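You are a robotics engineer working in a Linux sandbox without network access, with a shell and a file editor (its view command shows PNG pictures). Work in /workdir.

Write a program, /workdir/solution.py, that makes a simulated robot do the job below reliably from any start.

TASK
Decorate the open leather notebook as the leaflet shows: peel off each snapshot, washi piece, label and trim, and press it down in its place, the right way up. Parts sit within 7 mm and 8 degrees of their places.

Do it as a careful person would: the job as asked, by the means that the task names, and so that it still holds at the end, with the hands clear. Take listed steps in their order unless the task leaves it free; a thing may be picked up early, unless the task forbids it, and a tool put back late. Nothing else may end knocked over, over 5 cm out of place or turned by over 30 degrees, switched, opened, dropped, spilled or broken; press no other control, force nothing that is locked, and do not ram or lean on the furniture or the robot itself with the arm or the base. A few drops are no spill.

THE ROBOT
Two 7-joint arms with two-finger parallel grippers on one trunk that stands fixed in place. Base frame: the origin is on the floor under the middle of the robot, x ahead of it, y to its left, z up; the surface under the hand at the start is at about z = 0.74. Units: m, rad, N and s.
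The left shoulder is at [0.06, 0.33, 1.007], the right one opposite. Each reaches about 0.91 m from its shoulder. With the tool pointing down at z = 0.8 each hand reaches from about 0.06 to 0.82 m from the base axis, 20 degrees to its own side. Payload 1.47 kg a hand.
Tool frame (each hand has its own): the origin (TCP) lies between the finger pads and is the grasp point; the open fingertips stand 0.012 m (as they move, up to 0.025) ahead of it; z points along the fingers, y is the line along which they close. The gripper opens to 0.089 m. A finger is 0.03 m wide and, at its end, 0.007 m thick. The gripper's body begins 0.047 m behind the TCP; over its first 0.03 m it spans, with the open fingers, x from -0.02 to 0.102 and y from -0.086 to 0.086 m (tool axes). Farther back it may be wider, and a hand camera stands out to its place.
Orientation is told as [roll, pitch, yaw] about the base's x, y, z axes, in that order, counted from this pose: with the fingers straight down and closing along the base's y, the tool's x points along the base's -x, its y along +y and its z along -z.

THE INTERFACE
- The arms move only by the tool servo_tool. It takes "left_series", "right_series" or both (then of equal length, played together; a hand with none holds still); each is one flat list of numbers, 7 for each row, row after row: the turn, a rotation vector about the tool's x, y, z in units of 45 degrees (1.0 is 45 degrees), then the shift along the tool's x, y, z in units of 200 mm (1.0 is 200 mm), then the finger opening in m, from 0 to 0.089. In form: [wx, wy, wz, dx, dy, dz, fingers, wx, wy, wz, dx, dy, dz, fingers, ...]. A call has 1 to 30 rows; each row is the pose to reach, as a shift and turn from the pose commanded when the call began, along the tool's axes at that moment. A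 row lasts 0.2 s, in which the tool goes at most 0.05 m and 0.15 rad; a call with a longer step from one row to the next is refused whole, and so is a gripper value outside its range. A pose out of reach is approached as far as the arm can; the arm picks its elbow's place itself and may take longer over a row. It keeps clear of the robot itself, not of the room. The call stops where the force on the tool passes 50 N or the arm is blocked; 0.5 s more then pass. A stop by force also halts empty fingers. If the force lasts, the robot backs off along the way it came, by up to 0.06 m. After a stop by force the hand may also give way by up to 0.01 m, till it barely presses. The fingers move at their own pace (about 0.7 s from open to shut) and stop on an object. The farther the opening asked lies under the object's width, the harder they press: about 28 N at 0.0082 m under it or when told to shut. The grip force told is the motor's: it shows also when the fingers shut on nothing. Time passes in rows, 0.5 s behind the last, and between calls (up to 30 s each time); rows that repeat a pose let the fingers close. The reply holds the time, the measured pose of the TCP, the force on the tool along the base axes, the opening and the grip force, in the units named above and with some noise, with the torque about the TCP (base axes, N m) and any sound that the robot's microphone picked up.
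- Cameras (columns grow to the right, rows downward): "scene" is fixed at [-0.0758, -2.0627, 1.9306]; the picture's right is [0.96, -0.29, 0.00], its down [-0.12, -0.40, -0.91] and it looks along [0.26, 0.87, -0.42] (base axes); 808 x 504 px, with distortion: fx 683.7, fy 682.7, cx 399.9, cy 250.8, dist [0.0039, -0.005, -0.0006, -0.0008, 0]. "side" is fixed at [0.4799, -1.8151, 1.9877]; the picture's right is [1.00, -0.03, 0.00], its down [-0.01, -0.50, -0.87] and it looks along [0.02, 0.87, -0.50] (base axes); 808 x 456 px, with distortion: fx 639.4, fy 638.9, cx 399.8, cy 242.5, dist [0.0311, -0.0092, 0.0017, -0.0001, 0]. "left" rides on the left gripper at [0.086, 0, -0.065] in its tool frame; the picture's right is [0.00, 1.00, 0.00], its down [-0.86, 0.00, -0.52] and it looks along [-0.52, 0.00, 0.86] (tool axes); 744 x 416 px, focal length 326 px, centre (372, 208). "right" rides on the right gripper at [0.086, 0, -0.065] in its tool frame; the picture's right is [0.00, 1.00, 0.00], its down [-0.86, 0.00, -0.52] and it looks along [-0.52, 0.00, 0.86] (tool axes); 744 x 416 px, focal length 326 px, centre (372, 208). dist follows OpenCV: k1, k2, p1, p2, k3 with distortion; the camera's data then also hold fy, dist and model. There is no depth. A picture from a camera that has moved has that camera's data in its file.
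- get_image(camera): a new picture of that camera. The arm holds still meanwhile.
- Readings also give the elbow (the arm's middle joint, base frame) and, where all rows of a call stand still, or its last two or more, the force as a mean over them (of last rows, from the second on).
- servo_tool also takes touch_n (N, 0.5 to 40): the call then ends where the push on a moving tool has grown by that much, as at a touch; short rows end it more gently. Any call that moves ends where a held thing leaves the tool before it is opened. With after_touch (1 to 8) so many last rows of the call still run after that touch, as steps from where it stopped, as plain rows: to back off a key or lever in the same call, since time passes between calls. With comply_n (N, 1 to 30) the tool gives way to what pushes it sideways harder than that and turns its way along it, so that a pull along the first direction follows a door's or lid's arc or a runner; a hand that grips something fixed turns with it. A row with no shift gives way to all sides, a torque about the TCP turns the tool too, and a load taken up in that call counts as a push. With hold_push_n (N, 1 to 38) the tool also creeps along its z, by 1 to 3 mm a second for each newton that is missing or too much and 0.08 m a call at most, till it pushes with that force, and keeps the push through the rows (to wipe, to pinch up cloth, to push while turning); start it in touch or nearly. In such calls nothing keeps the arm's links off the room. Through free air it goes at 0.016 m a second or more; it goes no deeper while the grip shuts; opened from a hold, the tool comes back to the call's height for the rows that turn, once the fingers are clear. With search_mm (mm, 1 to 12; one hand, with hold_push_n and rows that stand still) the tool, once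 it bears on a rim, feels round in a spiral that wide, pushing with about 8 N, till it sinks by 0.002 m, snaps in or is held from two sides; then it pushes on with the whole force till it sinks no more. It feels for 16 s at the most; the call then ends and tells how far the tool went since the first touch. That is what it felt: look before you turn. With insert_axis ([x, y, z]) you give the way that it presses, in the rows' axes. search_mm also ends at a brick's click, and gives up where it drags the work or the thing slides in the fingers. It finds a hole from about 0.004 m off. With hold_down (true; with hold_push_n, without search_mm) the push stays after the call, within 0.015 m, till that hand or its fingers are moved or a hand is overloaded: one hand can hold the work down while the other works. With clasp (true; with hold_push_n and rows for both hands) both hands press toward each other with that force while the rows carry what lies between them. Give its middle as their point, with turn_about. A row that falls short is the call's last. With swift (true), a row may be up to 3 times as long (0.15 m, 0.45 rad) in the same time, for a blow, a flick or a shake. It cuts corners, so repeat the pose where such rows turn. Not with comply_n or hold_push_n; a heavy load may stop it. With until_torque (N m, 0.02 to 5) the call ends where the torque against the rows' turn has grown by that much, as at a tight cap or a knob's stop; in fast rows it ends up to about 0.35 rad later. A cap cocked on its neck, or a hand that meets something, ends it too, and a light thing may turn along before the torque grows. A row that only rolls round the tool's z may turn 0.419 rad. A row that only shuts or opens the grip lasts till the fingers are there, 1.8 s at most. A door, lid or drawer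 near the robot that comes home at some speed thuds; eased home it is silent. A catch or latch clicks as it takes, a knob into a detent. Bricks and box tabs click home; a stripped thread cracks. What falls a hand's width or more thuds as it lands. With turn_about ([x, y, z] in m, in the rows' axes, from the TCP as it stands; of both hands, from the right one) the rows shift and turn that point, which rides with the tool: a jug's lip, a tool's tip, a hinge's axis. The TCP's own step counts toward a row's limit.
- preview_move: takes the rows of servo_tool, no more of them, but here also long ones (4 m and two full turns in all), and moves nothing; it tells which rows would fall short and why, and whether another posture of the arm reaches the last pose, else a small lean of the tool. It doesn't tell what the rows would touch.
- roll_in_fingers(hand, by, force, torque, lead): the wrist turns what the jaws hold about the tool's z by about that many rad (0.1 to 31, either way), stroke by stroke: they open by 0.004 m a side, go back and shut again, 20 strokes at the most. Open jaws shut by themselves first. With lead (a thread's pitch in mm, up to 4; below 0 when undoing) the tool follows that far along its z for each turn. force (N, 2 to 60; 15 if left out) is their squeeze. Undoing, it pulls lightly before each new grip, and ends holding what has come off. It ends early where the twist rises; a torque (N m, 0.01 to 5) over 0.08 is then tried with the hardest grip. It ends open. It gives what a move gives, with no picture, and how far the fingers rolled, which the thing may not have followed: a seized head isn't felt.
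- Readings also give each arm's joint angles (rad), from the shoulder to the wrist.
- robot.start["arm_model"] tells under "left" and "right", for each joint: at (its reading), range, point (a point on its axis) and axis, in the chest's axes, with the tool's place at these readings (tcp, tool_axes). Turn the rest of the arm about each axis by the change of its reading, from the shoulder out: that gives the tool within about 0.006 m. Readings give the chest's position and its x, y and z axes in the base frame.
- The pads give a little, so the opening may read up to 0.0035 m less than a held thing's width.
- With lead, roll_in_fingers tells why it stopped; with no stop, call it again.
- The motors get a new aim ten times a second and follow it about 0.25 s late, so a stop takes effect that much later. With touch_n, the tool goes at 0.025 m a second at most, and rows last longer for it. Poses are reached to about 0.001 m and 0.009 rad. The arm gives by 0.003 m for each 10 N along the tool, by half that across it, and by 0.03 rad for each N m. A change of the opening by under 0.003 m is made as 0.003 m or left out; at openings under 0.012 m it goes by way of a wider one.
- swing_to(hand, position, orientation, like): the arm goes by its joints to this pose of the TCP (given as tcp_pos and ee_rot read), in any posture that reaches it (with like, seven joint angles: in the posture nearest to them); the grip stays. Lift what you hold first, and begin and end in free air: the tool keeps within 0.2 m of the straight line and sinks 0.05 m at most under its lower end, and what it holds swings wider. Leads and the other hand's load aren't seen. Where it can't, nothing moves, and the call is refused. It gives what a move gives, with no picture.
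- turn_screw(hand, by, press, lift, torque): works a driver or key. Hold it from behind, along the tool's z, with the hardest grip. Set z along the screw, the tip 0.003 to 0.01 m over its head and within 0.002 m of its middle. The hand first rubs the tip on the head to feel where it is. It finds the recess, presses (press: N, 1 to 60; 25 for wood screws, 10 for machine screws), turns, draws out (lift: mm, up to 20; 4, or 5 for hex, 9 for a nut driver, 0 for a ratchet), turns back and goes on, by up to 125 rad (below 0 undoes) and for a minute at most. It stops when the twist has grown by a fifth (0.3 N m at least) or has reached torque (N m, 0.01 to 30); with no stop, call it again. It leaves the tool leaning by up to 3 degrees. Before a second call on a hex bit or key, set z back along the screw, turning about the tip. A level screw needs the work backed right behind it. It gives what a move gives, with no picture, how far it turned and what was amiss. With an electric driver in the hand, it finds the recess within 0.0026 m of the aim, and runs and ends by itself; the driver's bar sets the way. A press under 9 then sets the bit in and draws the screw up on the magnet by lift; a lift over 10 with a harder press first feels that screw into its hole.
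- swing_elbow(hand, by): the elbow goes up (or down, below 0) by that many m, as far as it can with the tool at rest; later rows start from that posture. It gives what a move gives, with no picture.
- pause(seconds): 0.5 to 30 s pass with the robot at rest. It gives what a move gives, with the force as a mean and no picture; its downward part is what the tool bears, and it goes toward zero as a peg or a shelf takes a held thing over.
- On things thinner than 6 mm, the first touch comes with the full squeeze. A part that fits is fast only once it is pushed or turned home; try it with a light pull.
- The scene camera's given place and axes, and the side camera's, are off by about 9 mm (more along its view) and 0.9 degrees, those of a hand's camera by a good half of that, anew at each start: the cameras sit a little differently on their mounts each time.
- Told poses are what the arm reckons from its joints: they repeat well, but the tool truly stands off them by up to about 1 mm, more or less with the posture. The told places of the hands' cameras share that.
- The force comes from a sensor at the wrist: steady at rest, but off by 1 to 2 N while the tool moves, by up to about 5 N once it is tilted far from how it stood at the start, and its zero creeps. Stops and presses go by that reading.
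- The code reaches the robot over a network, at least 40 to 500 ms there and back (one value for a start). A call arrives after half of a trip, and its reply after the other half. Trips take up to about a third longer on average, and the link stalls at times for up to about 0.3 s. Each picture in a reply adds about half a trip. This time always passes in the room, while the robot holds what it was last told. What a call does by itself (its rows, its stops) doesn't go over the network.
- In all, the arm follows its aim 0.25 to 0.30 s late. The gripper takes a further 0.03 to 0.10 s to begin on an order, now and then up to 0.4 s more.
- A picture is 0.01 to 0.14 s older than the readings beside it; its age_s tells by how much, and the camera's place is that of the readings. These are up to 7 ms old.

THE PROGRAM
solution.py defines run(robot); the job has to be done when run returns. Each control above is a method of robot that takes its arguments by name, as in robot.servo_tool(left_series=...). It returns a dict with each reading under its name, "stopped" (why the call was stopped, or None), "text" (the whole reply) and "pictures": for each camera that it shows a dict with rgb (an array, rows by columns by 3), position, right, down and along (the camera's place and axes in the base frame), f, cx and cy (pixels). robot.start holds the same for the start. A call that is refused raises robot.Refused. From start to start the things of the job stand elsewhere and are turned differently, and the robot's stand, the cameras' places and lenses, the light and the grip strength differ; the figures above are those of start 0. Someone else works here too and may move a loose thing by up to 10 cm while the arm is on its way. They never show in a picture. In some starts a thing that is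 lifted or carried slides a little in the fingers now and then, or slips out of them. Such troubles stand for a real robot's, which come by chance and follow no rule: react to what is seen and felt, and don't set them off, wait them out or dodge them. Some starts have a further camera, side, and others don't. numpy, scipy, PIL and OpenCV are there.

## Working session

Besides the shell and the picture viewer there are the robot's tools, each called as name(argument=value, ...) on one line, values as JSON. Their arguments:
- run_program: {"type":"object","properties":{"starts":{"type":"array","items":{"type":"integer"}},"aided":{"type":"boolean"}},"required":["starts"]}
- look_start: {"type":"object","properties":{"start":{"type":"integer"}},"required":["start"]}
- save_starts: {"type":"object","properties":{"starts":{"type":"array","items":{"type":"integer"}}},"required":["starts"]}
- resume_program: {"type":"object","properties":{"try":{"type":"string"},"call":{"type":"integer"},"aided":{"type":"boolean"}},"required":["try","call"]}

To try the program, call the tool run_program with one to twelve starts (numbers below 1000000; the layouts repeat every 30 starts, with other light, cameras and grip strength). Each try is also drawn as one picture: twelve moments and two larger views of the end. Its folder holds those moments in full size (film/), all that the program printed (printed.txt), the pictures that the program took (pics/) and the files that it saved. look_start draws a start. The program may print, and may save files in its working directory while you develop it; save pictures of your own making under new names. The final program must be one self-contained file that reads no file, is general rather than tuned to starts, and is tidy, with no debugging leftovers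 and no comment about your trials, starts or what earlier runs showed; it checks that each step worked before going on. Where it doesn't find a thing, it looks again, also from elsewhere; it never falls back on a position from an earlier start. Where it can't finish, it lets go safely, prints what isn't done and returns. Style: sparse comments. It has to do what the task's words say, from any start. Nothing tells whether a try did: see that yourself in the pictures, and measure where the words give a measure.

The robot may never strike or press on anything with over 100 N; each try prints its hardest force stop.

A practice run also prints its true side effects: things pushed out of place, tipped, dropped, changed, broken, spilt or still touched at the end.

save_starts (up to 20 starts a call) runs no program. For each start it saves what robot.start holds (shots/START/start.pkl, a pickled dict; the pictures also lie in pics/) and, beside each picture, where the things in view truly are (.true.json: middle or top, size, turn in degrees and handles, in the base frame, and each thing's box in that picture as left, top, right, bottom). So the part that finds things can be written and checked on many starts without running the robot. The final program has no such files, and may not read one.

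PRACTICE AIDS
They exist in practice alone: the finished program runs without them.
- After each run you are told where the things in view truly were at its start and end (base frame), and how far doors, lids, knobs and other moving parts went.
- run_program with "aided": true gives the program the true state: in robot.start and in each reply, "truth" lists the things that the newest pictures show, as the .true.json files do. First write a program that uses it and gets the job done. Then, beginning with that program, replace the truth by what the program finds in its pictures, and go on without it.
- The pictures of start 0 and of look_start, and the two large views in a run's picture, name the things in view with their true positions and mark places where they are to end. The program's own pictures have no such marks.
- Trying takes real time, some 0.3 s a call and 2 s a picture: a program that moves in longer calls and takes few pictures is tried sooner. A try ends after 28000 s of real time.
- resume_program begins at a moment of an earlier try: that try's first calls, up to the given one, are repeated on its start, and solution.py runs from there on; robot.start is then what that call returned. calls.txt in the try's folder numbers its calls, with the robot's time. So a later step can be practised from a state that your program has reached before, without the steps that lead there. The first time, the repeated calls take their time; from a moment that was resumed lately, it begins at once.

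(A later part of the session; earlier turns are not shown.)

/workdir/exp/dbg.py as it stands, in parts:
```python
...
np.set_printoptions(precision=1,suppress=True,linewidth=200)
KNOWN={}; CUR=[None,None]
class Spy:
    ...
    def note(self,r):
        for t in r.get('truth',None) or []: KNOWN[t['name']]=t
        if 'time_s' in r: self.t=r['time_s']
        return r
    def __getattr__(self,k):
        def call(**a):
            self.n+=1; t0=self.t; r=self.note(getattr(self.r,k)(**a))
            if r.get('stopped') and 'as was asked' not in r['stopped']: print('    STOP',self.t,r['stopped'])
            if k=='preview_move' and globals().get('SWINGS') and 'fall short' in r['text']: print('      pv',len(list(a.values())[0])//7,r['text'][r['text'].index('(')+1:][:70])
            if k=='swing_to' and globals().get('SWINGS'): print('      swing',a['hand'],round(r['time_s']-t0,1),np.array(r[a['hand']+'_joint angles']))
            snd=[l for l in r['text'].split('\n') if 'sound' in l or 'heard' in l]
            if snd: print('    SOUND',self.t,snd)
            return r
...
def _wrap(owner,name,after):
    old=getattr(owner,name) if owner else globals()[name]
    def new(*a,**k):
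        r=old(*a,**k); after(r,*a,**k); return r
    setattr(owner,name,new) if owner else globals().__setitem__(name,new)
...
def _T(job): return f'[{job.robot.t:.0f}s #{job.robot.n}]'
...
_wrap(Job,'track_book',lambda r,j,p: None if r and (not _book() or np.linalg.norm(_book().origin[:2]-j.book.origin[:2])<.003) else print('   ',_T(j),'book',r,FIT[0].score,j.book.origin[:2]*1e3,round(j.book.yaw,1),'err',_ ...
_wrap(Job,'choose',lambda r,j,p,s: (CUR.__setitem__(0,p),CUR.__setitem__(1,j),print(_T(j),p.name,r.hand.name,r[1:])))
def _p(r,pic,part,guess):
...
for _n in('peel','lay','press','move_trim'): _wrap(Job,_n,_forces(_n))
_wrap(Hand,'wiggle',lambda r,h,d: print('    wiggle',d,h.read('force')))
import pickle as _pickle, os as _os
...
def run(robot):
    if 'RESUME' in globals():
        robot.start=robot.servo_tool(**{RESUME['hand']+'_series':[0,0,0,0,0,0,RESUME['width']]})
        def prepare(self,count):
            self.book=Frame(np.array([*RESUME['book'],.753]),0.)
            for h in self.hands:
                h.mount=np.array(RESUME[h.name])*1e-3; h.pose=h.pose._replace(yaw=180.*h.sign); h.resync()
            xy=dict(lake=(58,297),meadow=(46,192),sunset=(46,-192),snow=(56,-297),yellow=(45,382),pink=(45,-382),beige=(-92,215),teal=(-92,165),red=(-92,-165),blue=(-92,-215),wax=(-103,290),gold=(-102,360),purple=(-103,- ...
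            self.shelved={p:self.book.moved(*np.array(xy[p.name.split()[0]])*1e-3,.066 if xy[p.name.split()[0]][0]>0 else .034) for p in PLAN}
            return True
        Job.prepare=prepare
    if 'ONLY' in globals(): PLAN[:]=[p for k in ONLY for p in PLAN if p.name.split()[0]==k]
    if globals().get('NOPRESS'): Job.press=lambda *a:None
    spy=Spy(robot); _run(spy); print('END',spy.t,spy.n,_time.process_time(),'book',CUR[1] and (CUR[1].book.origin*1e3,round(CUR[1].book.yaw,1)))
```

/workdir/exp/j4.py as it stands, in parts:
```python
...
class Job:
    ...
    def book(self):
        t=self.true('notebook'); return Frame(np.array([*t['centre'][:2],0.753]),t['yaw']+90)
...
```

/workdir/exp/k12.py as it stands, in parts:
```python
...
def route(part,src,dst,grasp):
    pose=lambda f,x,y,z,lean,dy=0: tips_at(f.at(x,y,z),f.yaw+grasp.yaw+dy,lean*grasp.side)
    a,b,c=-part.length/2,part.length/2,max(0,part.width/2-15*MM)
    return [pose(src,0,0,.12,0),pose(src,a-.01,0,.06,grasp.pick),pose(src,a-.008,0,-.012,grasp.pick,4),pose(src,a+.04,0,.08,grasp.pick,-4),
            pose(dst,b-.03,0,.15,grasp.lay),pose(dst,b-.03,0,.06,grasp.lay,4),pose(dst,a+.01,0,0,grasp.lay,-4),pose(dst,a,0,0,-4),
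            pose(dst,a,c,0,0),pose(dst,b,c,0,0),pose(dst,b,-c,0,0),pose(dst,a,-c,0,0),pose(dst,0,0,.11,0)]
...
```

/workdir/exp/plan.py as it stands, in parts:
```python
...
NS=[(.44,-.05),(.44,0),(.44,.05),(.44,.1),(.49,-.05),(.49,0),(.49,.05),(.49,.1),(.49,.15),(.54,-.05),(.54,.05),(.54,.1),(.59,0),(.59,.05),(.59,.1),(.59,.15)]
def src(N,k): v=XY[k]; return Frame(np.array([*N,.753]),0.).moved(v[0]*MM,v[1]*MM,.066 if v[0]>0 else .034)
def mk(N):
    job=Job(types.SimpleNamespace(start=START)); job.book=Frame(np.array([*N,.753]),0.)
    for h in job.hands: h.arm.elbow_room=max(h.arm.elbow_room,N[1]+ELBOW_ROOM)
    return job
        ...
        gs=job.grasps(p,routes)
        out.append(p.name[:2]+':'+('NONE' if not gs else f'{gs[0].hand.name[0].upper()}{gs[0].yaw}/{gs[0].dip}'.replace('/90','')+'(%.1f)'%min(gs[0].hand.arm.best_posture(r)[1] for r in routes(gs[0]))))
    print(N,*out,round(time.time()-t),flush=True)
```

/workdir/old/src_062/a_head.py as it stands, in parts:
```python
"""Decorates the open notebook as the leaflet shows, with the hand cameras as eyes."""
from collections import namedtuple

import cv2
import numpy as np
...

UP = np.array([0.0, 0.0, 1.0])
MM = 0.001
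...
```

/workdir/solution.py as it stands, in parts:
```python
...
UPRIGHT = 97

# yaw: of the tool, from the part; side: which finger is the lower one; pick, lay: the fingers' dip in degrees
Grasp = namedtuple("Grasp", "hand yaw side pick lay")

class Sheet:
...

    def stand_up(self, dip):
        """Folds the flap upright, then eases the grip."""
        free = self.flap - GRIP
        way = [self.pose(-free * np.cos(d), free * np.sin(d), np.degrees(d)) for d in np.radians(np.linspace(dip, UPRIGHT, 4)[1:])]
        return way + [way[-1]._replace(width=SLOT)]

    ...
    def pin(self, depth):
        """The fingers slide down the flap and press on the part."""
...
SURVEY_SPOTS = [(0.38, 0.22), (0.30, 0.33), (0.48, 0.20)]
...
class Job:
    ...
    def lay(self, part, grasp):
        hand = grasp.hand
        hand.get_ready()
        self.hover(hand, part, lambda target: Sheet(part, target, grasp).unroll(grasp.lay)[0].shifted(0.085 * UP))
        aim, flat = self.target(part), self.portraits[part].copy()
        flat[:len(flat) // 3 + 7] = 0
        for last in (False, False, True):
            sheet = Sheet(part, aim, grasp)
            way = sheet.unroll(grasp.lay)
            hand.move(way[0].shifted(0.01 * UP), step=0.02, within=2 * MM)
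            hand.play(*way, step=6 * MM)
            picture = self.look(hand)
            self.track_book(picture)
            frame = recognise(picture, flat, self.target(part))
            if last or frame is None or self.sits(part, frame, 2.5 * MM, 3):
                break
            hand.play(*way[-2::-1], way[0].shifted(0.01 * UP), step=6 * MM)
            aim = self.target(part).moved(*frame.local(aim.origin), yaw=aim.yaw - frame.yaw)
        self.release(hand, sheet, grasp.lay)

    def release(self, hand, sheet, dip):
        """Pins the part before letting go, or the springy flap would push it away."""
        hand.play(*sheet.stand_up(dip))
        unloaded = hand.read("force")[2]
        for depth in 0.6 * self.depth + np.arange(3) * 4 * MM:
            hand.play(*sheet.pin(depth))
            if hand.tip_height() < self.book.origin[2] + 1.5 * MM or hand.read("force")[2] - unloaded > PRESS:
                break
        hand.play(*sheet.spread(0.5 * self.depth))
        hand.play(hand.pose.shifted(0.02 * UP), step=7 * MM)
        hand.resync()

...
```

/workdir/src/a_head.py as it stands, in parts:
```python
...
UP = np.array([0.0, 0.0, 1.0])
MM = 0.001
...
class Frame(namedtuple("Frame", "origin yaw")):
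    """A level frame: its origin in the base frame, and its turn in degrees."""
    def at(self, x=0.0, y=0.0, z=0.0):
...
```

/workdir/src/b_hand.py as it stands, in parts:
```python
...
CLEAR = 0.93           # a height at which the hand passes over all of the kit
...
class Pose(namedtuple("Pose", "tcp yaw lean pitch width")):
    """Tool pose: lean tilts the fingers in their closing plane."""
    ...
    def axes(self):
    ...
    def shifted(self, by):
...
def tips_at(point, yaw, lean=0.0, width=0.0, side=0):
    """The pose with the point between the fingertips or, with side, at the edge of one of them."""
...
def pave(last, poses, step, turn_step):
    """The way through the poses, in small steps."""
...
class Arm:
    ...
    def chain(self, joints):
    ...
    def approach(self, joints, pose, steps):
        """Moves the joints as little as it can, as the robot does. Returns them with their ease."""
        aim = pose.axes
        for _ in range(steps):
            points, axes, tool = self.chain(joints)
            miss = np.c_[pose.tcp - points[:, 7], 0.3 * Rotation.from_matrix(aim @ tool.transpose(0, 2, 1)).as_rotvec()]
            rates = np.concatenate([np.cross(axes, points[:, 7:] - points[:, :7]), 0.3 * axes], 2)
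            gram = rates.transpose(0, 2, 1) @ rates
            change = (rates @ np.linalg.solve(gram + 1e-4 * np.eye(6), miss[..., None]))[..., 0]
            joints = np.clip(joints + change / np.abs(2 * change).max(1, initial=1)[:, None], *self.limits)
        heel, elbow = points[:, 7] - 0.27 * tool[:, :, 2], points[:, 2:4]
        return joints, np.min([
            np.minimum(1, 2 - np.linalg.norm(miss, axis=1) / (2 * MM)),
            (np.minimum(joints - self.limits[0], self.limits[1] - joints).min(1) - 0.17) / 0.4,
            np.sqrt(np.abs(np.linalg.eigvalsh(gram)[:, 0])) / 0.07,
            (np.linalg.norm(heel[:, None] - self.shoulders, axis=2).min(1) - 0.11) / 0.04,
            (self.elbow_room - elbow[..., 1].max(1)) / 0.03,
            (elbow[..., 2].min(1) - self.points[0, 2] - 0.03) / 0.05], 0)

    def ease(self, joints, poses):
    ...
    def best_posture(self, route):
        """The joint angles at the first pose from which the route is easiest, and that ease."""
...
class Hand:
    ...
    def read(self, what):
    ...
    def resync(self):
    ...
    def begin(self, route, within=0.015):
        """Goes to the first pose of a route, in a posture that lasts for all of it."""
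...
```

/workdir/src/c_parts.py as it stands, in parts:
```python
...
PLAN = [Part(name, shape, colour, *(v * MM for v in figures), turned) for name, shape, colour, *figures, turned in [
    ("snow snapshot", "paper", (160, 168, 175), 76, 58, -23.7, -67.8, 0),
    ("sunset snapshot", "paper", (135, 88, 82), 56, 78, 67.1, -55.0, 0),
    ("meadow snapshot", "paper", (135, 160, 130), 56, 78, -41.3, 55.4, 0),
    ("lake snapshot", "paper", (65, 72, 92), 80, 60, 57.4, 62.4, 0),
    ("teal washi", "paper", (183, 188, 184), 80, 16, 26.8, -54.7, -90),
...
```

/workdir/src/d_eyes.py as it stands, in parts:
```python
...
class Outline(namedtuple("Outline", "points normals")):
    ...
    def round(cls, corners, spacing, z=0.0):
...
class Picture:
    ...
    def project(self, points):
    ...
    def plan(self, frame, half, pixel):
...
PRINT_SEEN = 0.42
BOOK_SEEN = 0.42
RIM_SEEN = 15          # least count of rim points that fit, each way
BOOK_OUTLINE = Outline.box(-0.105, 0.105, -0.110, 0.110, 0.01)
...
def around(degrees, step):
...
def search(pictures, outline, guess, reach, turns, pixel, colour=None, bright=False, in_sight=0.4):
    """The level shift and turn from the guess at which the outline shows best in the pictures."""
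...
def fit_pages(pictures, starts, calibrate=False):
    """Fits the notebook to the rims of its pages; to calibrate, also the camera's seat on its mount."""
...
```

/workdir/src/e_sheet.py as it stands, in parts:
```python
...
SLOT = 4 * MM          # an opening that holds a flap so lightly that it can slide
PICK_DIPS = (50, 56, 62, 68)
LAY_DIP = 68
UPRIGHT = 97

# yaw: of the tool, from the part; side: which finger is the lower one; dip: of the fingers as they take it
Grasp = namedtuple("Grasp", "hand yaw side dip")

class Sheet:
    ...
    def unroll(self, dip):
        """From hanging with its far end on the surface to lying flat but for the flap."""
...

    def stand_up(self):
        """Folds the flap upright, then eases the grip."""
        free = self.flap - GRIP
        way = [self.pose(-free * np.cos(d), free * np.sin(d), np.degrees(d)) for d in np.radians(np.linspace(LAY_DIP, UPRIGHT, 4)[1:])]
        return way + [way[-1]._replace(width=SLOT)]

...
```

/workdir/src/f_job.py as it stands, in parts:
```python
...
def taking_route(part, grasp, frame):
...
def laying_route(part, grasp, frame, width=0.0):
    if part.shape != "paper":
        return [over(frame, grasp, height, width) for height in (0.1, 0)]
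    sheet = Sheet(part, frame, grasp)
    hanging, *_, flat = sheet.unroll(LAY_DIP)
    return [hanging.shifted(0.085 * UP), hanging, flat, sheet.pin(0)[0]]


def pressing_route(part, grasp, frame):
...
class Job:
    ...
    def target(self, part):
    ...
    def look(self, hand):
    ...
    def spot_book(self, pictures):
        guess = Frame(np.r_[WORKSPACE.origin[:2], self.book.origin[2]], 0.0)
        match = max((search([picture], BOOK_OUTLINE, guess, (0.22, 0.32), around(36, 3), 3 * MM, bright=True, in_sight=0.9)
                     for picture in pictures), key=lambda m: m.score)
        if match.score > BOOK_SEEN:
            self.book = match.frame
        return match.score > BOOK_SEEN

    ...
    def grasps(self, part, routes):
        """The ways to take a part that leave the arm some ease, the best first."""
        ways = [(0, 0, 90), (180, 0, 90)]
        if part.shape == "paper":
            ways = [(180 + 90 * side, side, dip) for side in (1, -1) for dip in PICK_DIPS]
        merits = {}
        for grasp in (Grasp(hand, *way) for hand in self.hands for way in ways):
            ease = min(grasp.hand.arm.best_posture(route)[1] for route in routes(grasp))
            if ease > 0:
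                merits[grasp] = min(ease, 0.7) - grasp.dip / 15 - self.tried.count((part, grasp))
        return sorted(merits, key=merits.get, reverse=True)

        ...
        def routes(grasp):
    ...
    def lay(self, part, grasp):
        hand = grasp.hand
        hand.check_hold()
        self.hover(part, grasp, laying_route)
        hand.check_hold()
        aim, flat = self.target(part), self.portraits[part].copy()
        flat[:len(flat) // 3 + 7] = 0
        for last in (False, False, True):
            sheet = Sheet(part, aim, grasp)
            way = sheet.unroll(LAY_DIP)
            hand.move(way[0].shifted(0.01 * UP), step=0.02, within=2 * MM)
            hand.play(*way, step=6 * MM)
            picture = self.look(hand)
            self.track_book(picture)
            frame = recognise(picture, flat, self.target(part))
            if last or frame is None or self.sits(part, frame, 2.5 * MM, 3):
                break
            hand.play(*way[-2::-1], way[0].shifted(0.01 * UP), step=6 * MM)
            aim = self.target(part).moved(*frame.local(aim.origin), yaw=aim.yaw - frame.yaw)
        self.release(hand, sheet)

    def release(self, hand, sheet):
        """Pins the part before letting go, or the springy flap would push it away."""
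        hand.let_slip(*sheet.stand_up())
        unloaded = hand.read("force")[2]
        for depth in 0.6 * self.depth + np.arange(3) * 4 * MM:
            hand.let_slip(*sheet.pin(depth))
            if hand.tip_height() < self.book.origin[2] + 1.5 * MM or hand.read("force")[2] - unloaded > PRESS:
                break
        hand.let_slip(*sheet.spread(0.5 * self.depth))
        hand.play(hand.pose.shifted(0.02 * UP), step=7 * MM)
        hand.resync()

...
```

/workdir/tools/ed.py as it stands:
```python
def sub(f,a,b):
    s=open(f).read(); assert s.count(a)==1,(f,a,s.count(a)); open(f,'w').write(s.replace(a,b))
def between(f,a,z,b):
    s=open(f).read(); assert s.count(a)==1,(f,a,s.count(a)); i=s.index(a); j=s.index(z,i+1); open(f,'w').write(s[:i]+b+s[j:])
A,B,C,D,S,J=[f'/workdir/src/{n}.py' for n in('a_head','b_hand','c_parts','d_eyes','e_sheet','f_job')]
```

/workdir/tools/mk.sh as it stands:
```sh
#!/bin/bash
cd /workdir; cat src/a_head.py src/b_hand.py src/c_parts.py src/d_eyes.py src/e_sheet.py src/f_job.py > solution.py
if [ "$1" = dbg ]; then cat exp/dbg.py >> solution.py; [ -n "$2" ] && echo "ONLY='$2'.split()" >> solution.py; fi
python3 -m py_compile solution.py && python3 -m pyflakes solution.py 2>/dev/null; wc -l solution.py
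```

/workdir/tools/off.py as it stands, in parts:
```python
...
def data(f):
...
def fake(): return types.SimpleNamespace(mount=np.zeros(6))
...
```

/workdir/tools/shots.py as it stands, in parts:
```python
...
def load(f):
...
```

```bash
cd /workdir && cat > exp/plan2.py <<'E'
exec(open('/workdir/exp/plan.py').read().split("if __name__")[0])
N=eval(sys.argv[1]); job=mk(N); p=[p for p in PLAN if sys.argv[2] in p.name][0]; s=src(N,sys.argv[2]); T=job.target(p)
import builtins
for h in job.hands:
  for side in(1,-1):
    for dip in PICK_DIPS:
        g=Grasp(h,180+90*side,side,dip); rs=[taking_route(p,g,s),laying_route(p,g,T),pressing_route(p,g,T)]
        b=[h.arm.best_posture(r) for r in rs]; q=b[0][0][None]; es=[]
        for pose in pave(rs[0][0],rs[0],.04,12):
            q,e=h.arm.approach(q,pose,3); P,_,R=h.arm.chain(q); es.append((e[0],q[0],np.linalg.norm(P[0,7]-.27*R[0,:,2]-h.arm.shoulders,axis=1).min(),P[0,3]))
        w=min(es,key=lambda x:x[0])
        print(h.name,g[1:],np.array([x[1] for x in b]),w[1],round(w[2],3),w[3])
E
python3 exp/plan2.py "(.44,.1)" beige; python3 exp/plan2.py "(.59,.15)" teal
```

```text
left (270, 1, 50) [-127.03    1.      1.  ] [ 2.   -2.02  1.24  3.16  0.24  2.16  2.43] 0.162 [0.13 0.6  0.89]
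left (270, 1, 56) [-118.32    1.      1.  ] [ 1.12 -2.02  0.64  3.16  0.09  1.73  2.08] 0.186 [-0.09  0.57  0.92]
left (270, 1, 62) [-51.5   1.    1. ] [-0.19 -1.67  1.56  3.16  1.73  1.21  1.15] 0.169 [-0.22  0.22  0.98]
left (270, 1, 68) [-0.47  1.    1.  ] [-0.44 -1.24  0.92  3.16  1.15  0.89  1.  ] 0.188 [-0.16  0.18  1.13]
left (90, -1, 50) [-91.86   0.87   0.57] [ 0.19 -2.02 -0.    3.16 -0.12  1.43 -1.41] 0.199 [-0.22  0.38  0.93]
left (90, -1, 56) [-115.45    0.87    0.57] [ 0.05 -2.02 -0.26  3.16 -0.3   1.36 -1.44] 0.201 [-0.22  0.36  0.92]
left (90, -1, 62) [-74.91   0.87   0.57] [ 0.03 -1.47  1.16  3.16  1.33  0.88 -1.85] 0.18 [-0.23  0.29  1.06]
left (90, -1, 68) [-2.73  0.87  0.57] [-0.4  -1.2   0.87  3.16  1.09  0.83 -2.11] 0.19 [-0.16  0.19  1.15]
right (270, 1, 50) [-0.95 -0.07  1.  ] [ 1.6   0.87 -0.3   1.34 -0.59  0.92  0.2 ] 0.072 [ 0.07 -0.07  1.16]
right (270, 1, 56) [-0.13 -0.07  1.  ] [ 1.53  0.86 -0.25  1.32 -0.5   0.92  0.1 ] 0.105 [ 0.08 -0.08  1.16]
right (270, 1, 62) [ 0.71 -0.07  1.  ] [ 1.44  0.9  -0.19  1.28 -0.42  0.89  0.01] 0.139 [ 0.1  -0.07  1.15]
right (270, 1, 68) [ 0.72 -0.07  1.  ] [ 1.22  0.9  -0.03  0.93 -0.15  1.25 -0.32] 0.285 [ 0.15 -0.08  1.15]
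right (90, -1, 50) [-0.95 -0.07  1.  ] [ 1.96  1.06 -0.87  1.37  0.05  0.83  3.01] 0.072 [-0.01 -0.06  1.12]
right (90, -1, 56) [-0.13 -0.07  1.  ] [ 1.89  1.02 -0.81  1.34  0.11  0.85  2.93] 0.105 [ 0.01 -0.06  1.13]
right (90, -1, 62) [ 0.7  -0.07  1.  ] [-1.14 -1.19  1.97  1.27  0.65  1.05  2.61] 0.147 [-0.01 -0.06  1.1 ]
right (90, -1, 68) [ 0.7  -0.07  1.  ] [-1.51 -1.11  2.11  0.89  0.74  1.38  2.49] 0.285 [ 0.09 -0.05  1.11]
left (270, 1, 50) [-0.16  1.    1.  ] [-0.43 -0.17  0.46  3.05 -0.09 -0.46  1.73] 0.213 [0.07 0.31 1.3 ]
left (270, 1, 56) [0.03 1.   1.  ] [ 0.01 -0.22  0.12  2.98  0.23 -0.21  1.46] 0.246 [0.05 0.32 1.3 ]
left (270, 1, 62) [0.15 1.   1.  ] [-0.38 -0.07  0.5   2.79  0.33 -0.08  1.36] 0.303 [0.09 0.32 1.3 ]
left (270, 1, 68) [0.19 1.   1.  ] [ 0.08  0.07 -0.09  2.73 -0.22 -0.04  1.79] 0.324 [0.13 0.33 1.3 ]
left (90, -1, 50) [-0.16  0.16  0.82] [-0.47 -0.18  0.49  3.05 -0.12 -0.46 -1.4 ] 0.213 [0.07 0.31 1.3 ]
left (90, -1, 56) [0.03 0.16 0.82] [ 0.03 -0.22  0.11  2.98  0.26 -0.22 -1.7 ] 0.246 [0.05 0.32 1.3 ]
left (90, -1, 62) [0.15 0.16 0.82] [-0.39 -0.07  0.52  2.79  0.34 -0.08 -1.79] 0.303 [0.09 0.32 1.3 ]
left (90, -1, 68) [0.19 0.16 0.82] [ 0.1   0.07 -0.1   2.73 -0.21 -0.04 -1.36] 0.324 [0.13 0.33 1.3 ]
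right (270, 1, 50) [-19.81 -27.67  -5.13] [ 1.09  1.07 -0.2   0.68  0.04  1.3  -0.58] 0.397 [ 0.2  -0.09  1.1 ]
right (270, 1, 56) [-19.81 -27.67  -5.13] [ 1.09  1.07 -0.2   0.68  0.04  1.3  -0.58] 0.397 [ 0.2  -0.09  1.1 ]
right (270, 1, 62) [-19.81 -27.67  -5.13] [ 1.09  1.07 -0.2   0.68  0.04  1.3  -0.58] 0.397 [ 0.2  -0.09  1.1 ]
right (270, 1, 68) [-19.81 -27.67  -5.13] [ 1.09  1.07 -0.2   0.68  0.04  1.3  -0.58] 0.397 [ 0.2  -0.09  1.1 ]
right (90, -1, 50) [-18.77 -27.9   -4.85] [ 1.05  1.03 -0.09  0.74 -0.07  1.27  2.6 ] 0.395 [ 0.2  -0.09  1.11]
right (90, -1, 56) [-18.77 -27.9   -4.85] [ 1.05  1.03 -0.09  0.74 -0.07  1.27  2.6 ] 0.395 [ 0.2  -0.09  1.11]
right (90, -1, 62) [-18.77 -27.9   -4.85] [ 1.05  1.03 -0.09  0.74 -0.07  1.27  2.6 ] 0.395 [ 0.2  -0.09  1.11]
right (90, -1, 68) [-18.77 -27.9   -4.85] [ 1.05  1.03 -0.09  0.74 -0.07  1.27  2.6 ] 0.395 [ 0.2  -0.09  1.11]
```

```bash
cd /workdir && python3 - <<'E'
exec(open('/workdir/tools/ed.py').read())
sub(B,'(elbow[..., 2].min(1) - self.points[0, 2] - 0.03) / 0.05]','(elbow[..., 2].min(1) - CLEAR - 0.03) / 0.08]')
sub(J,'''            if ease > 0:
                merits[grasp] = min(ease, 0.7) - grasp.dip / 15 - self.tried.count((part, grasp))''','''            if ease > -0.25:
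                merits[grasp] = np.log(min(ease, 0.7) + 0.3) - grasp.dip / 20 - self.tried.count((part, grasp))''')
E
export OMP_NUM_THREADS=1; (python3 exp/plan.py 0 1 2 3 4 5 6 7 > /tmp/p1 &  python3 exp/plan.py 8 9 10 11 12 13 14 15 > /tmp/p2; wait); cat /tmp/p1 /tmp/p2 | sed 's/ wa:.*//'; python3 exp/plan2.py "(.44,.1)" beige | tail -8
```

```text
(0.44, -0.05) sn:R90/56(0.1) su:L90/50(0.6) me:L90/50(0.8) la:R270/50(0.4) te:R270/50(1.0) be:R270/50(1.0) bl:L270/62(1.0) re:L90/50(0.6) pi:R270/50(0.2) ye:L270/50(0.3)
(0.44, 0) sn:R90/56(0.2) su:L270/50(1.0) me:R270/50(1.0) la:L90/50(0.3) te:R270/50(1.0) be:R270/50(0.6) bl:L90/50(0.6) re:L270/50(0.8) pi:R90/56(0.2) ye:L270/50(0.4)
(0.44, 0.05) sn:L90/50(0.4) su:L270/50(1.0) me:R270/50(0.6) la:L270/56(0.1) te:R270/50(0.6) be:R270/62(1.0) bl:L270/50(0.9) re:L270/50(0.8) pi:R270/56(0.1) ye:L90/50(0.2)
(0.44, 0.1) sn:L270/50(1.0) su:L270/50(1.0) me:L270/56(0.2) la:L90/56(0.2) te:R270/62(1.0) be:R270/56(-0.1) bl:L270/50(0.6) re:L270/50(0.8) pi:R90/56(0.2) ye:L90/50(0.4)
(0.49, -0.05) sn:R90/50(0.2) su:R90/50(0.2) me:L270/50(0.7) la:L270/50(0.8) te:R270/50(1.0) be:R270/50(1.0) bl:L270/50(0.6) re:L270/50(1.0) pi:R90/50(0.4) ye:L270/50(0.7)
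(0.49, 0) sn:R90/50(0.2) su:L270/50(0.8) me:R270/50(0.8) la:L90/50(0.2) te:R270/50(1.0) be:R270/50(1.0) bl:L270/50(1.0) re:L270/50(1.0) pi:R270/50(0.3) ye:L90/50(0.2)
(0.49, 0.05) sn:R270/50(0.1) su:L270/50(1.0) me:L270/50(0.2) la:L90/50(0.2) te:R270/50(1.0) be:R270/50(0.6) bl:L270/50(1.0) re:L270/50(0.9) pi:R90/50(0.3) ye:L90/50(0.2)
(0.49, 0.1) sn:L90/50(0.6) su:L270/50(1.0) me:L270/50(0.3) la:L90/68(0.7) te:R90/50(0.6) be:L90/68(0.1) bl:L270/50(0.9) re:L270/50(1.0) pi:R90/50(0.3) ye:L90/50(0.5)
(0.49, 0.15) sn:L270/50(1.0) su:L270/50(1.0) me:L90/50(0.3) la:L90/50(0.4) te:R90/50(0.2) be:L270/68(0.1) bl:L270/50(0.7) re:L270/50(1.0) pi:R90/50(0.3) ye:L90/50(0.8)
(0.54, -0.05) sn:R270/68(0.7) su:R270/62(0.5) me:L270/50(0.9) la:L270/50(0.9) te:R270/50(1.0) be:R270/50(1.0) bl:L270/50(0.7) re:L270/50(1.0) pi:R270/62(0.6) ye:L270/50(1.0)
(0.54, 0.05) sn:R270/62(0.5) su:L270/50(0.8) me:L90/62(0.5) la:L270/68(0.7) te:R270/50(1.0) be:L90/50(0.1) bl:L270/50(1.0) re:L270/50(1.0) pi:R270/68(0.7) ye:L270/62(0.6)
(0.54, 0.1) sn:R270/62(0.6) su:L270/50(1.0) me:L270/62(0.4) la:L270/62(0.5) te:R270/50(0.5) be:L270/68(0.3) bl:L270/50(1.0) re:L270/50(1.0) pi:R270/68(0.8) ye:L270/62(0.7)
(0.59, 0) sn:R270/50(0.3) su:R90/50(0.7) me:L270/50(0.7) la:L90/50(0.3) te:R270/50(0.9) be:L270/56(0.2) bl:L270/50(0.9) re:L270/50(1.0) pi:R270/50(0.3) ye:L270/50(0.9)
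(0.59, 0.05) sn:R90/50(0.4) su:R90/50(0.6) me:L270/50(0.4) la:L270/50(0.3) te:R270/50(0.4) be:L270/56(0.1) bl:L270/50(1.0) re:L270/50(1.0) pi:R270/62(0.6) ye:L270/56(0.5)
(0.59, 0.1) sn:R90/50(0.6) su:L90/50(0.7) me:L90/50(0.3) la:L270/50(0.4) te:L270/56(0.1) be:L90/62(0.2) bl:L270/50(1.0) re:L270/50(1.0) pi:R270/50(0.3) ye:L270/50(0.7)
(0.59, 0.15) sn:R90/50(0.8) su:L270/50(0.9) me:L90/50(0.2) la:L90/50(0.5) te:L90/62(0.2) be:L270/56(0.1) bl:L270/50(1.0) re:L270/50(1.0) pi:R90/50(0.5) ye:L270/50(0.9)
right (270, 1, 50) [-0.95 -0.07  1.  ] [ 1.6   0.87 -0.3   1.34 -0.59  0.92  0.2 ] 0.072 [ 0.07 -0.07  1.16]
right (270, 1, 56) [-0.13 -0.07  1.  ] [ 1.53  0.86 -0.25  1.32 -0.5   0.92  0.1 ] 0.105 [ 0.08 -0.08  1.16]
right (270, 1, 62) [ 0.71 -0.07  1.  ] [ 1.44  0.9  -0.19  1.28 -0.42  0.89  0.01] 0.139 [ 0.1  -0.07  1.15]
right (270, 1, 68) [ 0.72 -0.07  1.  ] [ 1.22  0.9  -0.03  0.93 -0.15  1.25 -0.32] 0.285 [ 0.15 -0.08  1.15]
right (90, -1, 50) [-0.95 -0.07  1.  ] [ 1.96  1.06 -0.87  1.37  0.05  0.83  3.01] 0.072 [-0.01 -0.06  1.12]
right (90, -1, 56) [-0.13 -0.07  1.  ] [ 1.89  1.02 -0.81  1.34  0.11  0.85  2.93] 0.105 [ 0.01 -0.06  1.13]
right (90, -1, 62) [ 0.71 -0.07  1.  ] [-1.13 -1.43  1.79  1.24  0.97  1.09  2.5 ] 0.139 [-0.02 -0.04  1.04]
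right (90, -1, 68) [ 0.72 -0.07  1.  ] [-1.45 -1.3   1.69  0.86  1.16  1.54  2.4 ] 0.285 [ 0.08 -0.04  1.08]
```

```bash
cd /workdir && python3 - <<'E'
exec(open('/workdir/tools/ed.py').read())
sub(J,'''            ease = min(grasp.hand.arm.best_posture(route)[1] for route in routes(grasp))
            if ease > -0.25:
                merits[grasp] = np.log(min(ease, 0.7) + 0.3) - grasp.dip / 20 - self.tried.count((part, grasp))''','''            ease = np.array([min(grasp.hand.arm.best_posture(route)[1], 0.7) for route in routes(grasp)])
            if ease.min() > -0.25:
                merits[grasp] = np.log(ease + 0.3).sum() - grasp.dip / 15 - self.tried.count((part, grasp))''')
sub(J,'''    return [hanging.shifted(0.085 * UP), hanging, flat, sheet.pin(0)[0]]''','''    return [sheet.unroll(78)[0].shifted(0.085 * UP), hanging, flat, sheet.pin(0)[0]]''')
E
cat >> exp/plan2.py <<'E'
h=job.hands[1]; g=Grasp(h,270,1,62); r=laying_route(p,g,T); q=h.arm.best_posture(r)[0][None]
for pose in pave(r[0],r,.04,12):
    q,e=h.arm.approach(q,pose,3); print(pose.tcp,round(pose.lean),q,e)
E
python3 exp/plan2.py "(.44,.1)" beige | tail -12
```

```text
right (90, -1, 56) [-0.13 -0.08  1.  ] [ 1.89  1.02 -0.81  1.34  0.11  0.85  2.93] 0.105 [ 0.01 -0.06  1.13]
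right (90, -1, 62) [ 0.71 -0.08  1.  ] [-1.13 -1.43  1.79  1.24  0.97  1.09  2.5 ] 0.139 [-0.02 -0.04  1.04]
right (90, -1, 68) [ 0.72 -0.08  1.  ] [-1.45 -1.3   1.69  0.86  1.16  1.54  2.4 ] 0.285 [ 0.08 -0.04  1.08]
[0.44 0.14 0.93] 12 [[ 1.05  0.66 -0.18  1.21 -0.02  1.45  0.9 ]] [1.]
[0.44 0.14 0.9 ] 15 [[ 1.06  0.75 -0.18  1.15 -0.04  1.47  0.92]] [0.97]
[0.44 0.15 0.87] 19 [[ 1.07  0.85 -0.18  1.06 -0.05  1.5   0.94]] [0.87]
[0.44 0.15 0.84] 22 [[ 1.08  0.97 -0.19  0.94 -0.07  1.55  0.96]] [0.73]
[0.44 0.17 0.82] 22 [[ 1.07  1.09 -0.18  0.8  -0.06  1.58  0.97]] [0.54]
[0.44 0.19 0.79] 22 [[ 1.06  1.28 -0.17  0.5  -0.05  1.68  0.98]] [0.19]
[0.44 0.18 0.79] 12 [[ 1.05  0.95 -0.14  1.12 -0.01  1.25  0.96]] [0.91]
[0.44 0.17 0.78] 3 [[ 1.01  0.8  -0.1   1.42  0.05  0.97  0.9 ]] [1.]
[0.44 0.17 0.78] -7 [[ 0.93  0.7  -0.03  1.64  0.15  0.71  0.79]] [1.]
```

```bash
cd /workdir && python3 - <<'E'
exec(open('/workdir/tools/ed.py').read())
sub(S,'PICK_DIPS = (50, 56, 62, 68)\nLAY_DIP = 68\n','DIPS = [(50, 68), (56, 68), (62, 74), (68, 74)]\n')
sub(S,'''dip: of the fingers as they take it
Grasp = namedtuple("Grasp", "hand yaw side dip")''','''pick, lay: the fingers' dip in degrees
Grasp = namedtuple("Grasp", "hand yaw side pick lay")''')
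sub(S,'def stand_up(self):','def stand_up(self, dip):')
sub(S,'np.linspace(LAY_DIP, UPRIGHT, 4)','np.linspace(dip, UPRIGHT, 4)')
s=open(J).read().replace('grasp.dip','grasp.pick').replace('LAY_DIP','grasp.lay'); open(J,'w').write(s)
sub(J,'ways = [(0, 0, 90), (180, 0, 90)]','ways = [(0, 0, 90, 90), (180, 0, 90, 90)]')
sub(J,'[(180 + 90 * side, side, dip) for side in (1, -1) for dip in PICK_DIPS]','[(180 + 90 * side, side, *dips) for side in (1, -1) for dips in DIPS]')
sub(J,'self.release(hand, sheet)\n','self.release(hand, sheet, grasp.lay)\n')
sub(J,'def release(self, hand, sheet):','def release(self, hand, sheet, dip):')
sub(J,'sheet.stand_up()','sheet.stand_up(dip)')
s=open('exp/plan.py').read().replace('gs[0].dip','gs[0].pick'); open('exp/plan.py','w').write(s)
s=open('exp/dbg.py').read()
s=s.replace("print(_T(j),p.name,r.hand.name,r[1:])","print(_T(j),p.name,r.hand.name,*r[1:])")
s=s.replace("            snd=","""            if k in('servo_tool','swing_to'):
                for h in('left','right'):
                    if h+'_elbow' in r and h=='left': ELB[0]=max(ELB[0],r[h+'_elbow'][1]); ELB[1]=max(ELB[1],r[h+'_joint angles'][3])
                    elif h+'_elbow' in r: ELB[1]=max(ELB[1],r[h+'_joint angles'][3])
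            snd=""")
s=s.replace("KNOWN={};","ELB=[0,0]; KNOWN={};")
s=s.replace("self.n+=1; t0=self.t; r=self.note(getattr(self.r,k)(**a))","""self.n+=1; t0=self.t
            try: r=self.note(getattr(self.r,k)(**a))
            except self.Refused as e: print('    REFUSED',k,self.t,e); raise""")
s=s.replace("_wrap(Hand,'wiggle'","""def _e(r,j,*a):
    if ELB[0]>j.hands[0].arm.elbow_room+.01 or ELB[1]>3.02: print('    ELBOW y %.3f (room %.3f) q4 %.2f'%(ELB[0],j.hands[0].arm.elbow_room,ELB[1]))
    ELB[:]=0,0
_wrap(Job,'stick',_e); _wrap(Job,'prepare',_e)
_wrap(Hand,'wiggle'""")
s=s.replace("h.pose=h.pose._replace(yaw=180.*h.sign); h.resync()","h.resync(); h.arm.elbow_room=max(h.arm.elbow_room,self.book.origin[1]+ELBOW_ROOM)")
s=s.replace("        robot.start=robot.servo_tool(**{RESUME['hand']+'_series':[0,0,0,0,0,0,RESUME['width']]})\n","        robot.start=dict(_pickle.load(open('/workdir/shots/0/start.pkl','rb')),**robot.servo_tool(**{RESUME['hand']+'_series':[0,0,0,0,0,0,RESUME['width']]}))\n")
open('exp/dbg.py','w').write(s)
E
cat > exp/plan3.py <<'E'
exec(open('/workdir/exp/plan.py').read().split("if __name__")[0])
for N in NS:
    job=mk(N); out=[]
    for h in job.hands:
        ov=lambda x,y:h.arm.best_posture([Pose(np.array([x,y,1.145]),0.,0.,0.,.089)])[1]
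        room=h.arm.elbow_room; h.arm.elbow_room=.345
        a=[ov(x,s*h.sign) for x,s in SURVEY_SPOTS]+[ov(N[0]-.1-.03*c,N[1]+(.25+.03*c)*h.sign) for c in range(3)]
        h.arm.elbow_room=room
        poses=[tips_at(job.book.origin,yaw*h.sign,lean,0.089) for yaw,lean in [(90,20),(90,-20),(180,0),(270,20),(270,-20)]]
        b=[h.arm.best_posture([p.shifted(0.02*p.axes[:,0]-0.11*p.axes[:,2])])[1] for p in poses]
        out+=[np.round(a,1),np.round(b,1)]
    print(N,*out)
E
export OMP_NUM_THREADS=1; python3 exp/plan3.py | sed 's/  */ /g' & python3 exp/plan.py 0 3 7 8 10 14 > /tmp/p1; wait; cat /tmp/p1
```

```text
(0.44, -0.05) [1. 1. 0.7 1. 1. 1. ] [1. 1. 1. 1. 1.] [1. 1. 1. 1. 1. 1.] [1. 1. 1. 1. 1.]
(0.44, 0) [1. 1. 0.7 1. 1. 1. ] [1. 1. 1. 1. 1.] [1. 1. 1. 1. 1. 1.] [1. 1. 1. 1. 1.]
(0.44, 0.05) [1. 1. 0.7 1. 1. 1. ] [1. 1. 1. 1. 1.] [1. 1. 1. 1. 1. 1.] [1. 1. 1. 1. 1.]
(0.44, 0.1) [1. 1. 0.7 1. 1. 1. ] [1. 1. 1. 1. 1.] [1. 1. 1. 1. 1. 1.] [1. 0.9 1. 1. 1. ]
(0.49, -0.05) [1. 1. 0.7 1. 1. 1. ] [0.8 1. 1. 1. 1. ] [1. 1. 1. 1. 1. 1.] [1. 1. 1. 1. 1.]
(0.49, 0) [1. 1. 0.7 1. 1. 1. ] [1. 1. 1. 1. 1.] [1. 1. 1. 1. 1. 1.] [1. 1. 1. 1. 1.]
(0.49, 0.05) [1. 1. 0.7 1. 1. 1. ] [1. 1. 1. 1. 1.] [1. 1. 1. 1. 1. 1.] [1. 0.8 1. 1. 1. ]
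(0.49, 0.1) [1. 1. 0.7 1. 1. 1. ] [1. 1. 1. 1. 1.] [1. 1. 1. 1. 1. 1.] [1. 0.1 1. 0.7 1. ]
(0.49, 0.15) [1. 1. 0.7 1. 1. 1. ] [1. 1. 1. 1. 1.] [1. 1. 1. 1. 1. 1.] [ 1. -16.5 1. -3.1 1. ]
(0.54, -0.05) [1. 1. 0.7 0.8 1. 1. ] [-4.5 1. 1. 1. 0.4] [1. 1. 1. 1. 1. 1.] [1. 0.9 1. 1. 1. ]
(0.54, 0.05) [1. 1. 0.7 1. 1. 1. ] [0.9 1. 1. 1. 1. ] [1. 1. 1. 1. 1. 1.] [ 1. -4.9 1. 0.4 1. ]
(0.54, 0.1) [1. 1. 0.7 1. 1. 1. ] [1. 1. 1. 1. 1.] [1. 1. 1. 1. 1. 1.] [ 1. -20.2 1. -8.1 1. ]
(0.59, 0) [1. 1. 0.7 1. 1. 1. ] [-14.7 1. 1. 1. -4.2] [1. 1. 1. 1. 1. 1.] [ 1. -14.6 1. -4.3 1. ]
(0.59, 0.05) [1. 1. 0.7 1. 1. 1. ] [-3.2 1. 1. 1. 0.3] [1. 1. 1. 1. 1. 1.] [ 1. -25.8 1. -17.2 1. ]
(0.59, 0.1) [1. 1. 0.7 1. 1. 1. ] [0.4 1. 1. 1. 0.7] [1. 1. 1. 1. 1. 1.] [ 1. -34.1 0.6 -28.3 1. ]
(0.59, 0.15) [1. 1. 0.7 1. 1. 1. ] [0.7 1. 1. 1. 0.9] [1. 1. 1. 1. 1. 1.] [ 1. -47.9 -4.1 -34.1 1. ]
(0.44, -0.05) sn:R270/56(0.1) su:L90/50(0.6) me:L90/50(0.8) la:R270/50(0.4) te:R270/50(1.0) be:R270/50(1.0) bl:L270/62(1.0) re:L90/50(0.6) pi:R270/50(0.2) ye:L270/50(0.3) wa:R0(1.0) go:L180(0.5) pu:R0(0.5) mi:R180(0.6) 16
(0.44, 0.1) sn:L90/50(0.8) su:L270/50(1.0) me:L90/62(0.2) la:L90/56(0.2) te:R270/62(1.0) be:R270/62(0.7) bl:L90/50(0.6) re:L270/50(0.8) pi:R90/56(0.2) ye:L270/50(0.2) wa:L0(0.5) go:L0(0.8) pu:L0(1.0) mi:L0(1.0) 16
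(0.49, 0.1) sn:L90/50(0.6) su:L270/50(1.0) me:L90/68(0.5) la:L270/50(0.1) te:R90/50(0.6) be:L270/68(0.1) bl:L270/50(0.9) re:L270/50(0.9) pi:R90/50(0.3) ye:L270/50(0.3) wa:L0(0.8) go:L0(1.0) pu:L0(1.0) mi:L0(0.8) 16
(0.49, 0.15) sn:L90/50(0.6) su:L270/50(1.0) me:L90/50(0.1) la:L270/50(0.4) te:R90/50(0.2) be:L270/68(0.1) bl:L270/50(0.7) re:L270/50(1.0) pi:R90/50(0.3) ye:L90/50(0.7) wa:L0(0.9) go:L0(1.0) pu:L0(1.0) mi:L0(1.0) 16
(0.54, 0.05) sn:R270/62(0.5) su:L270/50(0.8) me:L90/62(0.5) la:L90/62(0.4) te:R270/50(1.0) be:R270/62(0.3) bl:L270/50(1.0) re:L270/50(1.0) pi:R270/50(0.1) ye:L270/62(0.6) wa:L0(1.0) go:L0(1.0) pu:L0(0.7) mi:R0(1.0) 17
(0.59, 0.1) sn:R90/50(0.6) su:L90/50(0.7) me:L90/50(0.3) la:L270/50(0.4) te:L270/56(0.1) be:L270/56(0.0) bl:L270/50(1.0) re:L270/50(1.0) pi:R270/50(0.3) ye:L270/50(0.7) wa:L0(0.8) go:L0(1.0) pu:L0(0.8) mi:R0(1.0) 17
```

```bash
cd /workdir && python3 - <<'E'
exec(open('/workdir/tools/ed.py').read())
between(J,'        poses = [tips_at(self.book.origin, self.book.yaw + yaw','        match = fit_pages(pictures, [self.rough_book','''        for yaw, lean in [(90, 20), (90, -20), (180, 0), (270, 20), (270, -20)]:
            for back in (0.0, 0.04, 0.08):
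                pose = tips_at(self.book.at(-back, back * hand.sign / 2), self.book.yaw + yaw * hand.sign, lean, 0.089)
                pose = pose.shifted(0.02 * pose.axes[:, 0] - 0.11 * pose.axes[:, 2])
                if hand.arm.best_posture([pose])[1] > 0.3:
                    hand.begin([pose], within=0.03)
                    pictures.append(self.look(hand))
                    break
''')
E
cat > exp/fb.py <<'E'
exec(open('/workdir/tools/off.py').read())
for d in sorted(glob.glob('/workdir/runs/0[56]*')):
    fs=[f for f in sorted(glob.glob(d+'/pics/*.png')) if not f.split('/')[-1].startswith('000')][:2]; out=[]
    for f in fs:
        D=data(f)
        if not 1.15<D['position'][2]<1.3 or 'scene' in f: continue
        p=Picture(fake(),D,.089); m=search([p],BOOK_OUTLINE,Frame(np.array([.5,0,.755]),0.),(0.22,0.32),around(36,3),3*MM,bright=True,in_sight=.9); out+=[m.frame.origin[:2],round(m.score,2)]
    if out: print(d[14:],*out)
E
python3 exp/fb.py; tools/mk.sh dbg
```

```text
054_start35 [ 0.54 -0.05] 0.61 [ 0.54 -0.04] 0.7
054_start39 [0.59 0.15] 0.66 [0.58 0.14] 0.48
054_start43 [0.44 0.1 ] 0.67 [0.45 0.1 ] 0.68
054_start51 [ 0.44 -0.04] 0.65 [ 0.45 -0.05] 0.62
055_start39 [0.59 0.15] 0.65 [0.58 0.14] 0.53
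059_start47 [0.44 0.04] 0.63 [0.45 0.05] 0.67
061_start47 [0.44 0.04] 0.63 [0.45 0.05] 0.67
062_start33 [0.54 0.04] 0.68 [0.53 0.04] 0.65
062_start34 [0.45 0.1 ] 0.35 [0.45 0.1 ] 0.59
062_start46 [0.58 0.1 ] 0.52 [0.59 0.09] 0.46
062_start81 [ 0.45 -0.05] 0.68 [ 0.43 -0.06] 0.66
1053 solution.py
```

```bash
cd /workdir && cat > exp/fb.py <<'E'
exec(open('/workdir/tools/off.py').read())
for px in (3,5):
  T=[];F=[]
  for d in sorted(glob.glob('/workdir/runs/0[56]*')):
    fs=[f for f in sorted(glob.glob(d+'/pics/*.png')) if not f.split('/')[-1].startswith('000')][:2]
    for f in fs:
        D=data(f)
        if not 1.15<D['position'][2]<1.3 or 'scene' in f: continue
        p=Picture(fake(),D,.089); S_=lambda:search([p],BOOK_OUTLINE,Frame(np.array([.5,0,.755]),0.),(0.22,0.32),around(36,3),px*MM,bright=True,in_sight=.9)
        m=S_(); T.append(m.score)
        cv2.fillConvexPoly(p.rgb,p.project(m.frame.origin+np.array([[-1,-1,0],[1,-1,0],[1,1,0],[-1,1,0]])*.125).astype(np.int32),(np.nan,)*3)
        F.append(S_().score)
  print(px,np.sort(T),np.sort(F)[-4:])
E
python3 exp/fb.py
```

```text
3 [0.35 0.46 0.48 0.52 0.53 0.59 0.61 0.62 0.63 0.63 0.65 0.65 0.65 0.66 0.66 0.67 0.67 0.67 0.68 0.68 0.68 0.7 ] [0.33 0.33 0.33 0.35]
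5 [0.43 0.52 0.55 0.56 0.56 0.59 0.63 0.63 0.63 0.63 0.64 0.64 0.65 0.66 0.66 0.67 0.67 0.67 0.68 0.68 0.69 0.69] [0.36 0.37 0.38 0.41]
```

```bash
cd /workdir && python3 - <<'E'
exec(open('/workdir/tools/ed.py').read())
sub(J,'around(36, 3), 3 * MM, bright=True, in_sight=0.9)','around(36, 3), 4 * MM, bright=True, in_sight=0.9)')
sub(D,'BOOK_SEEN = 0.42','BOOK_SEEN = 0.44')
E
tools/mk.sh dbg
```

```text
1053 solution.py
```

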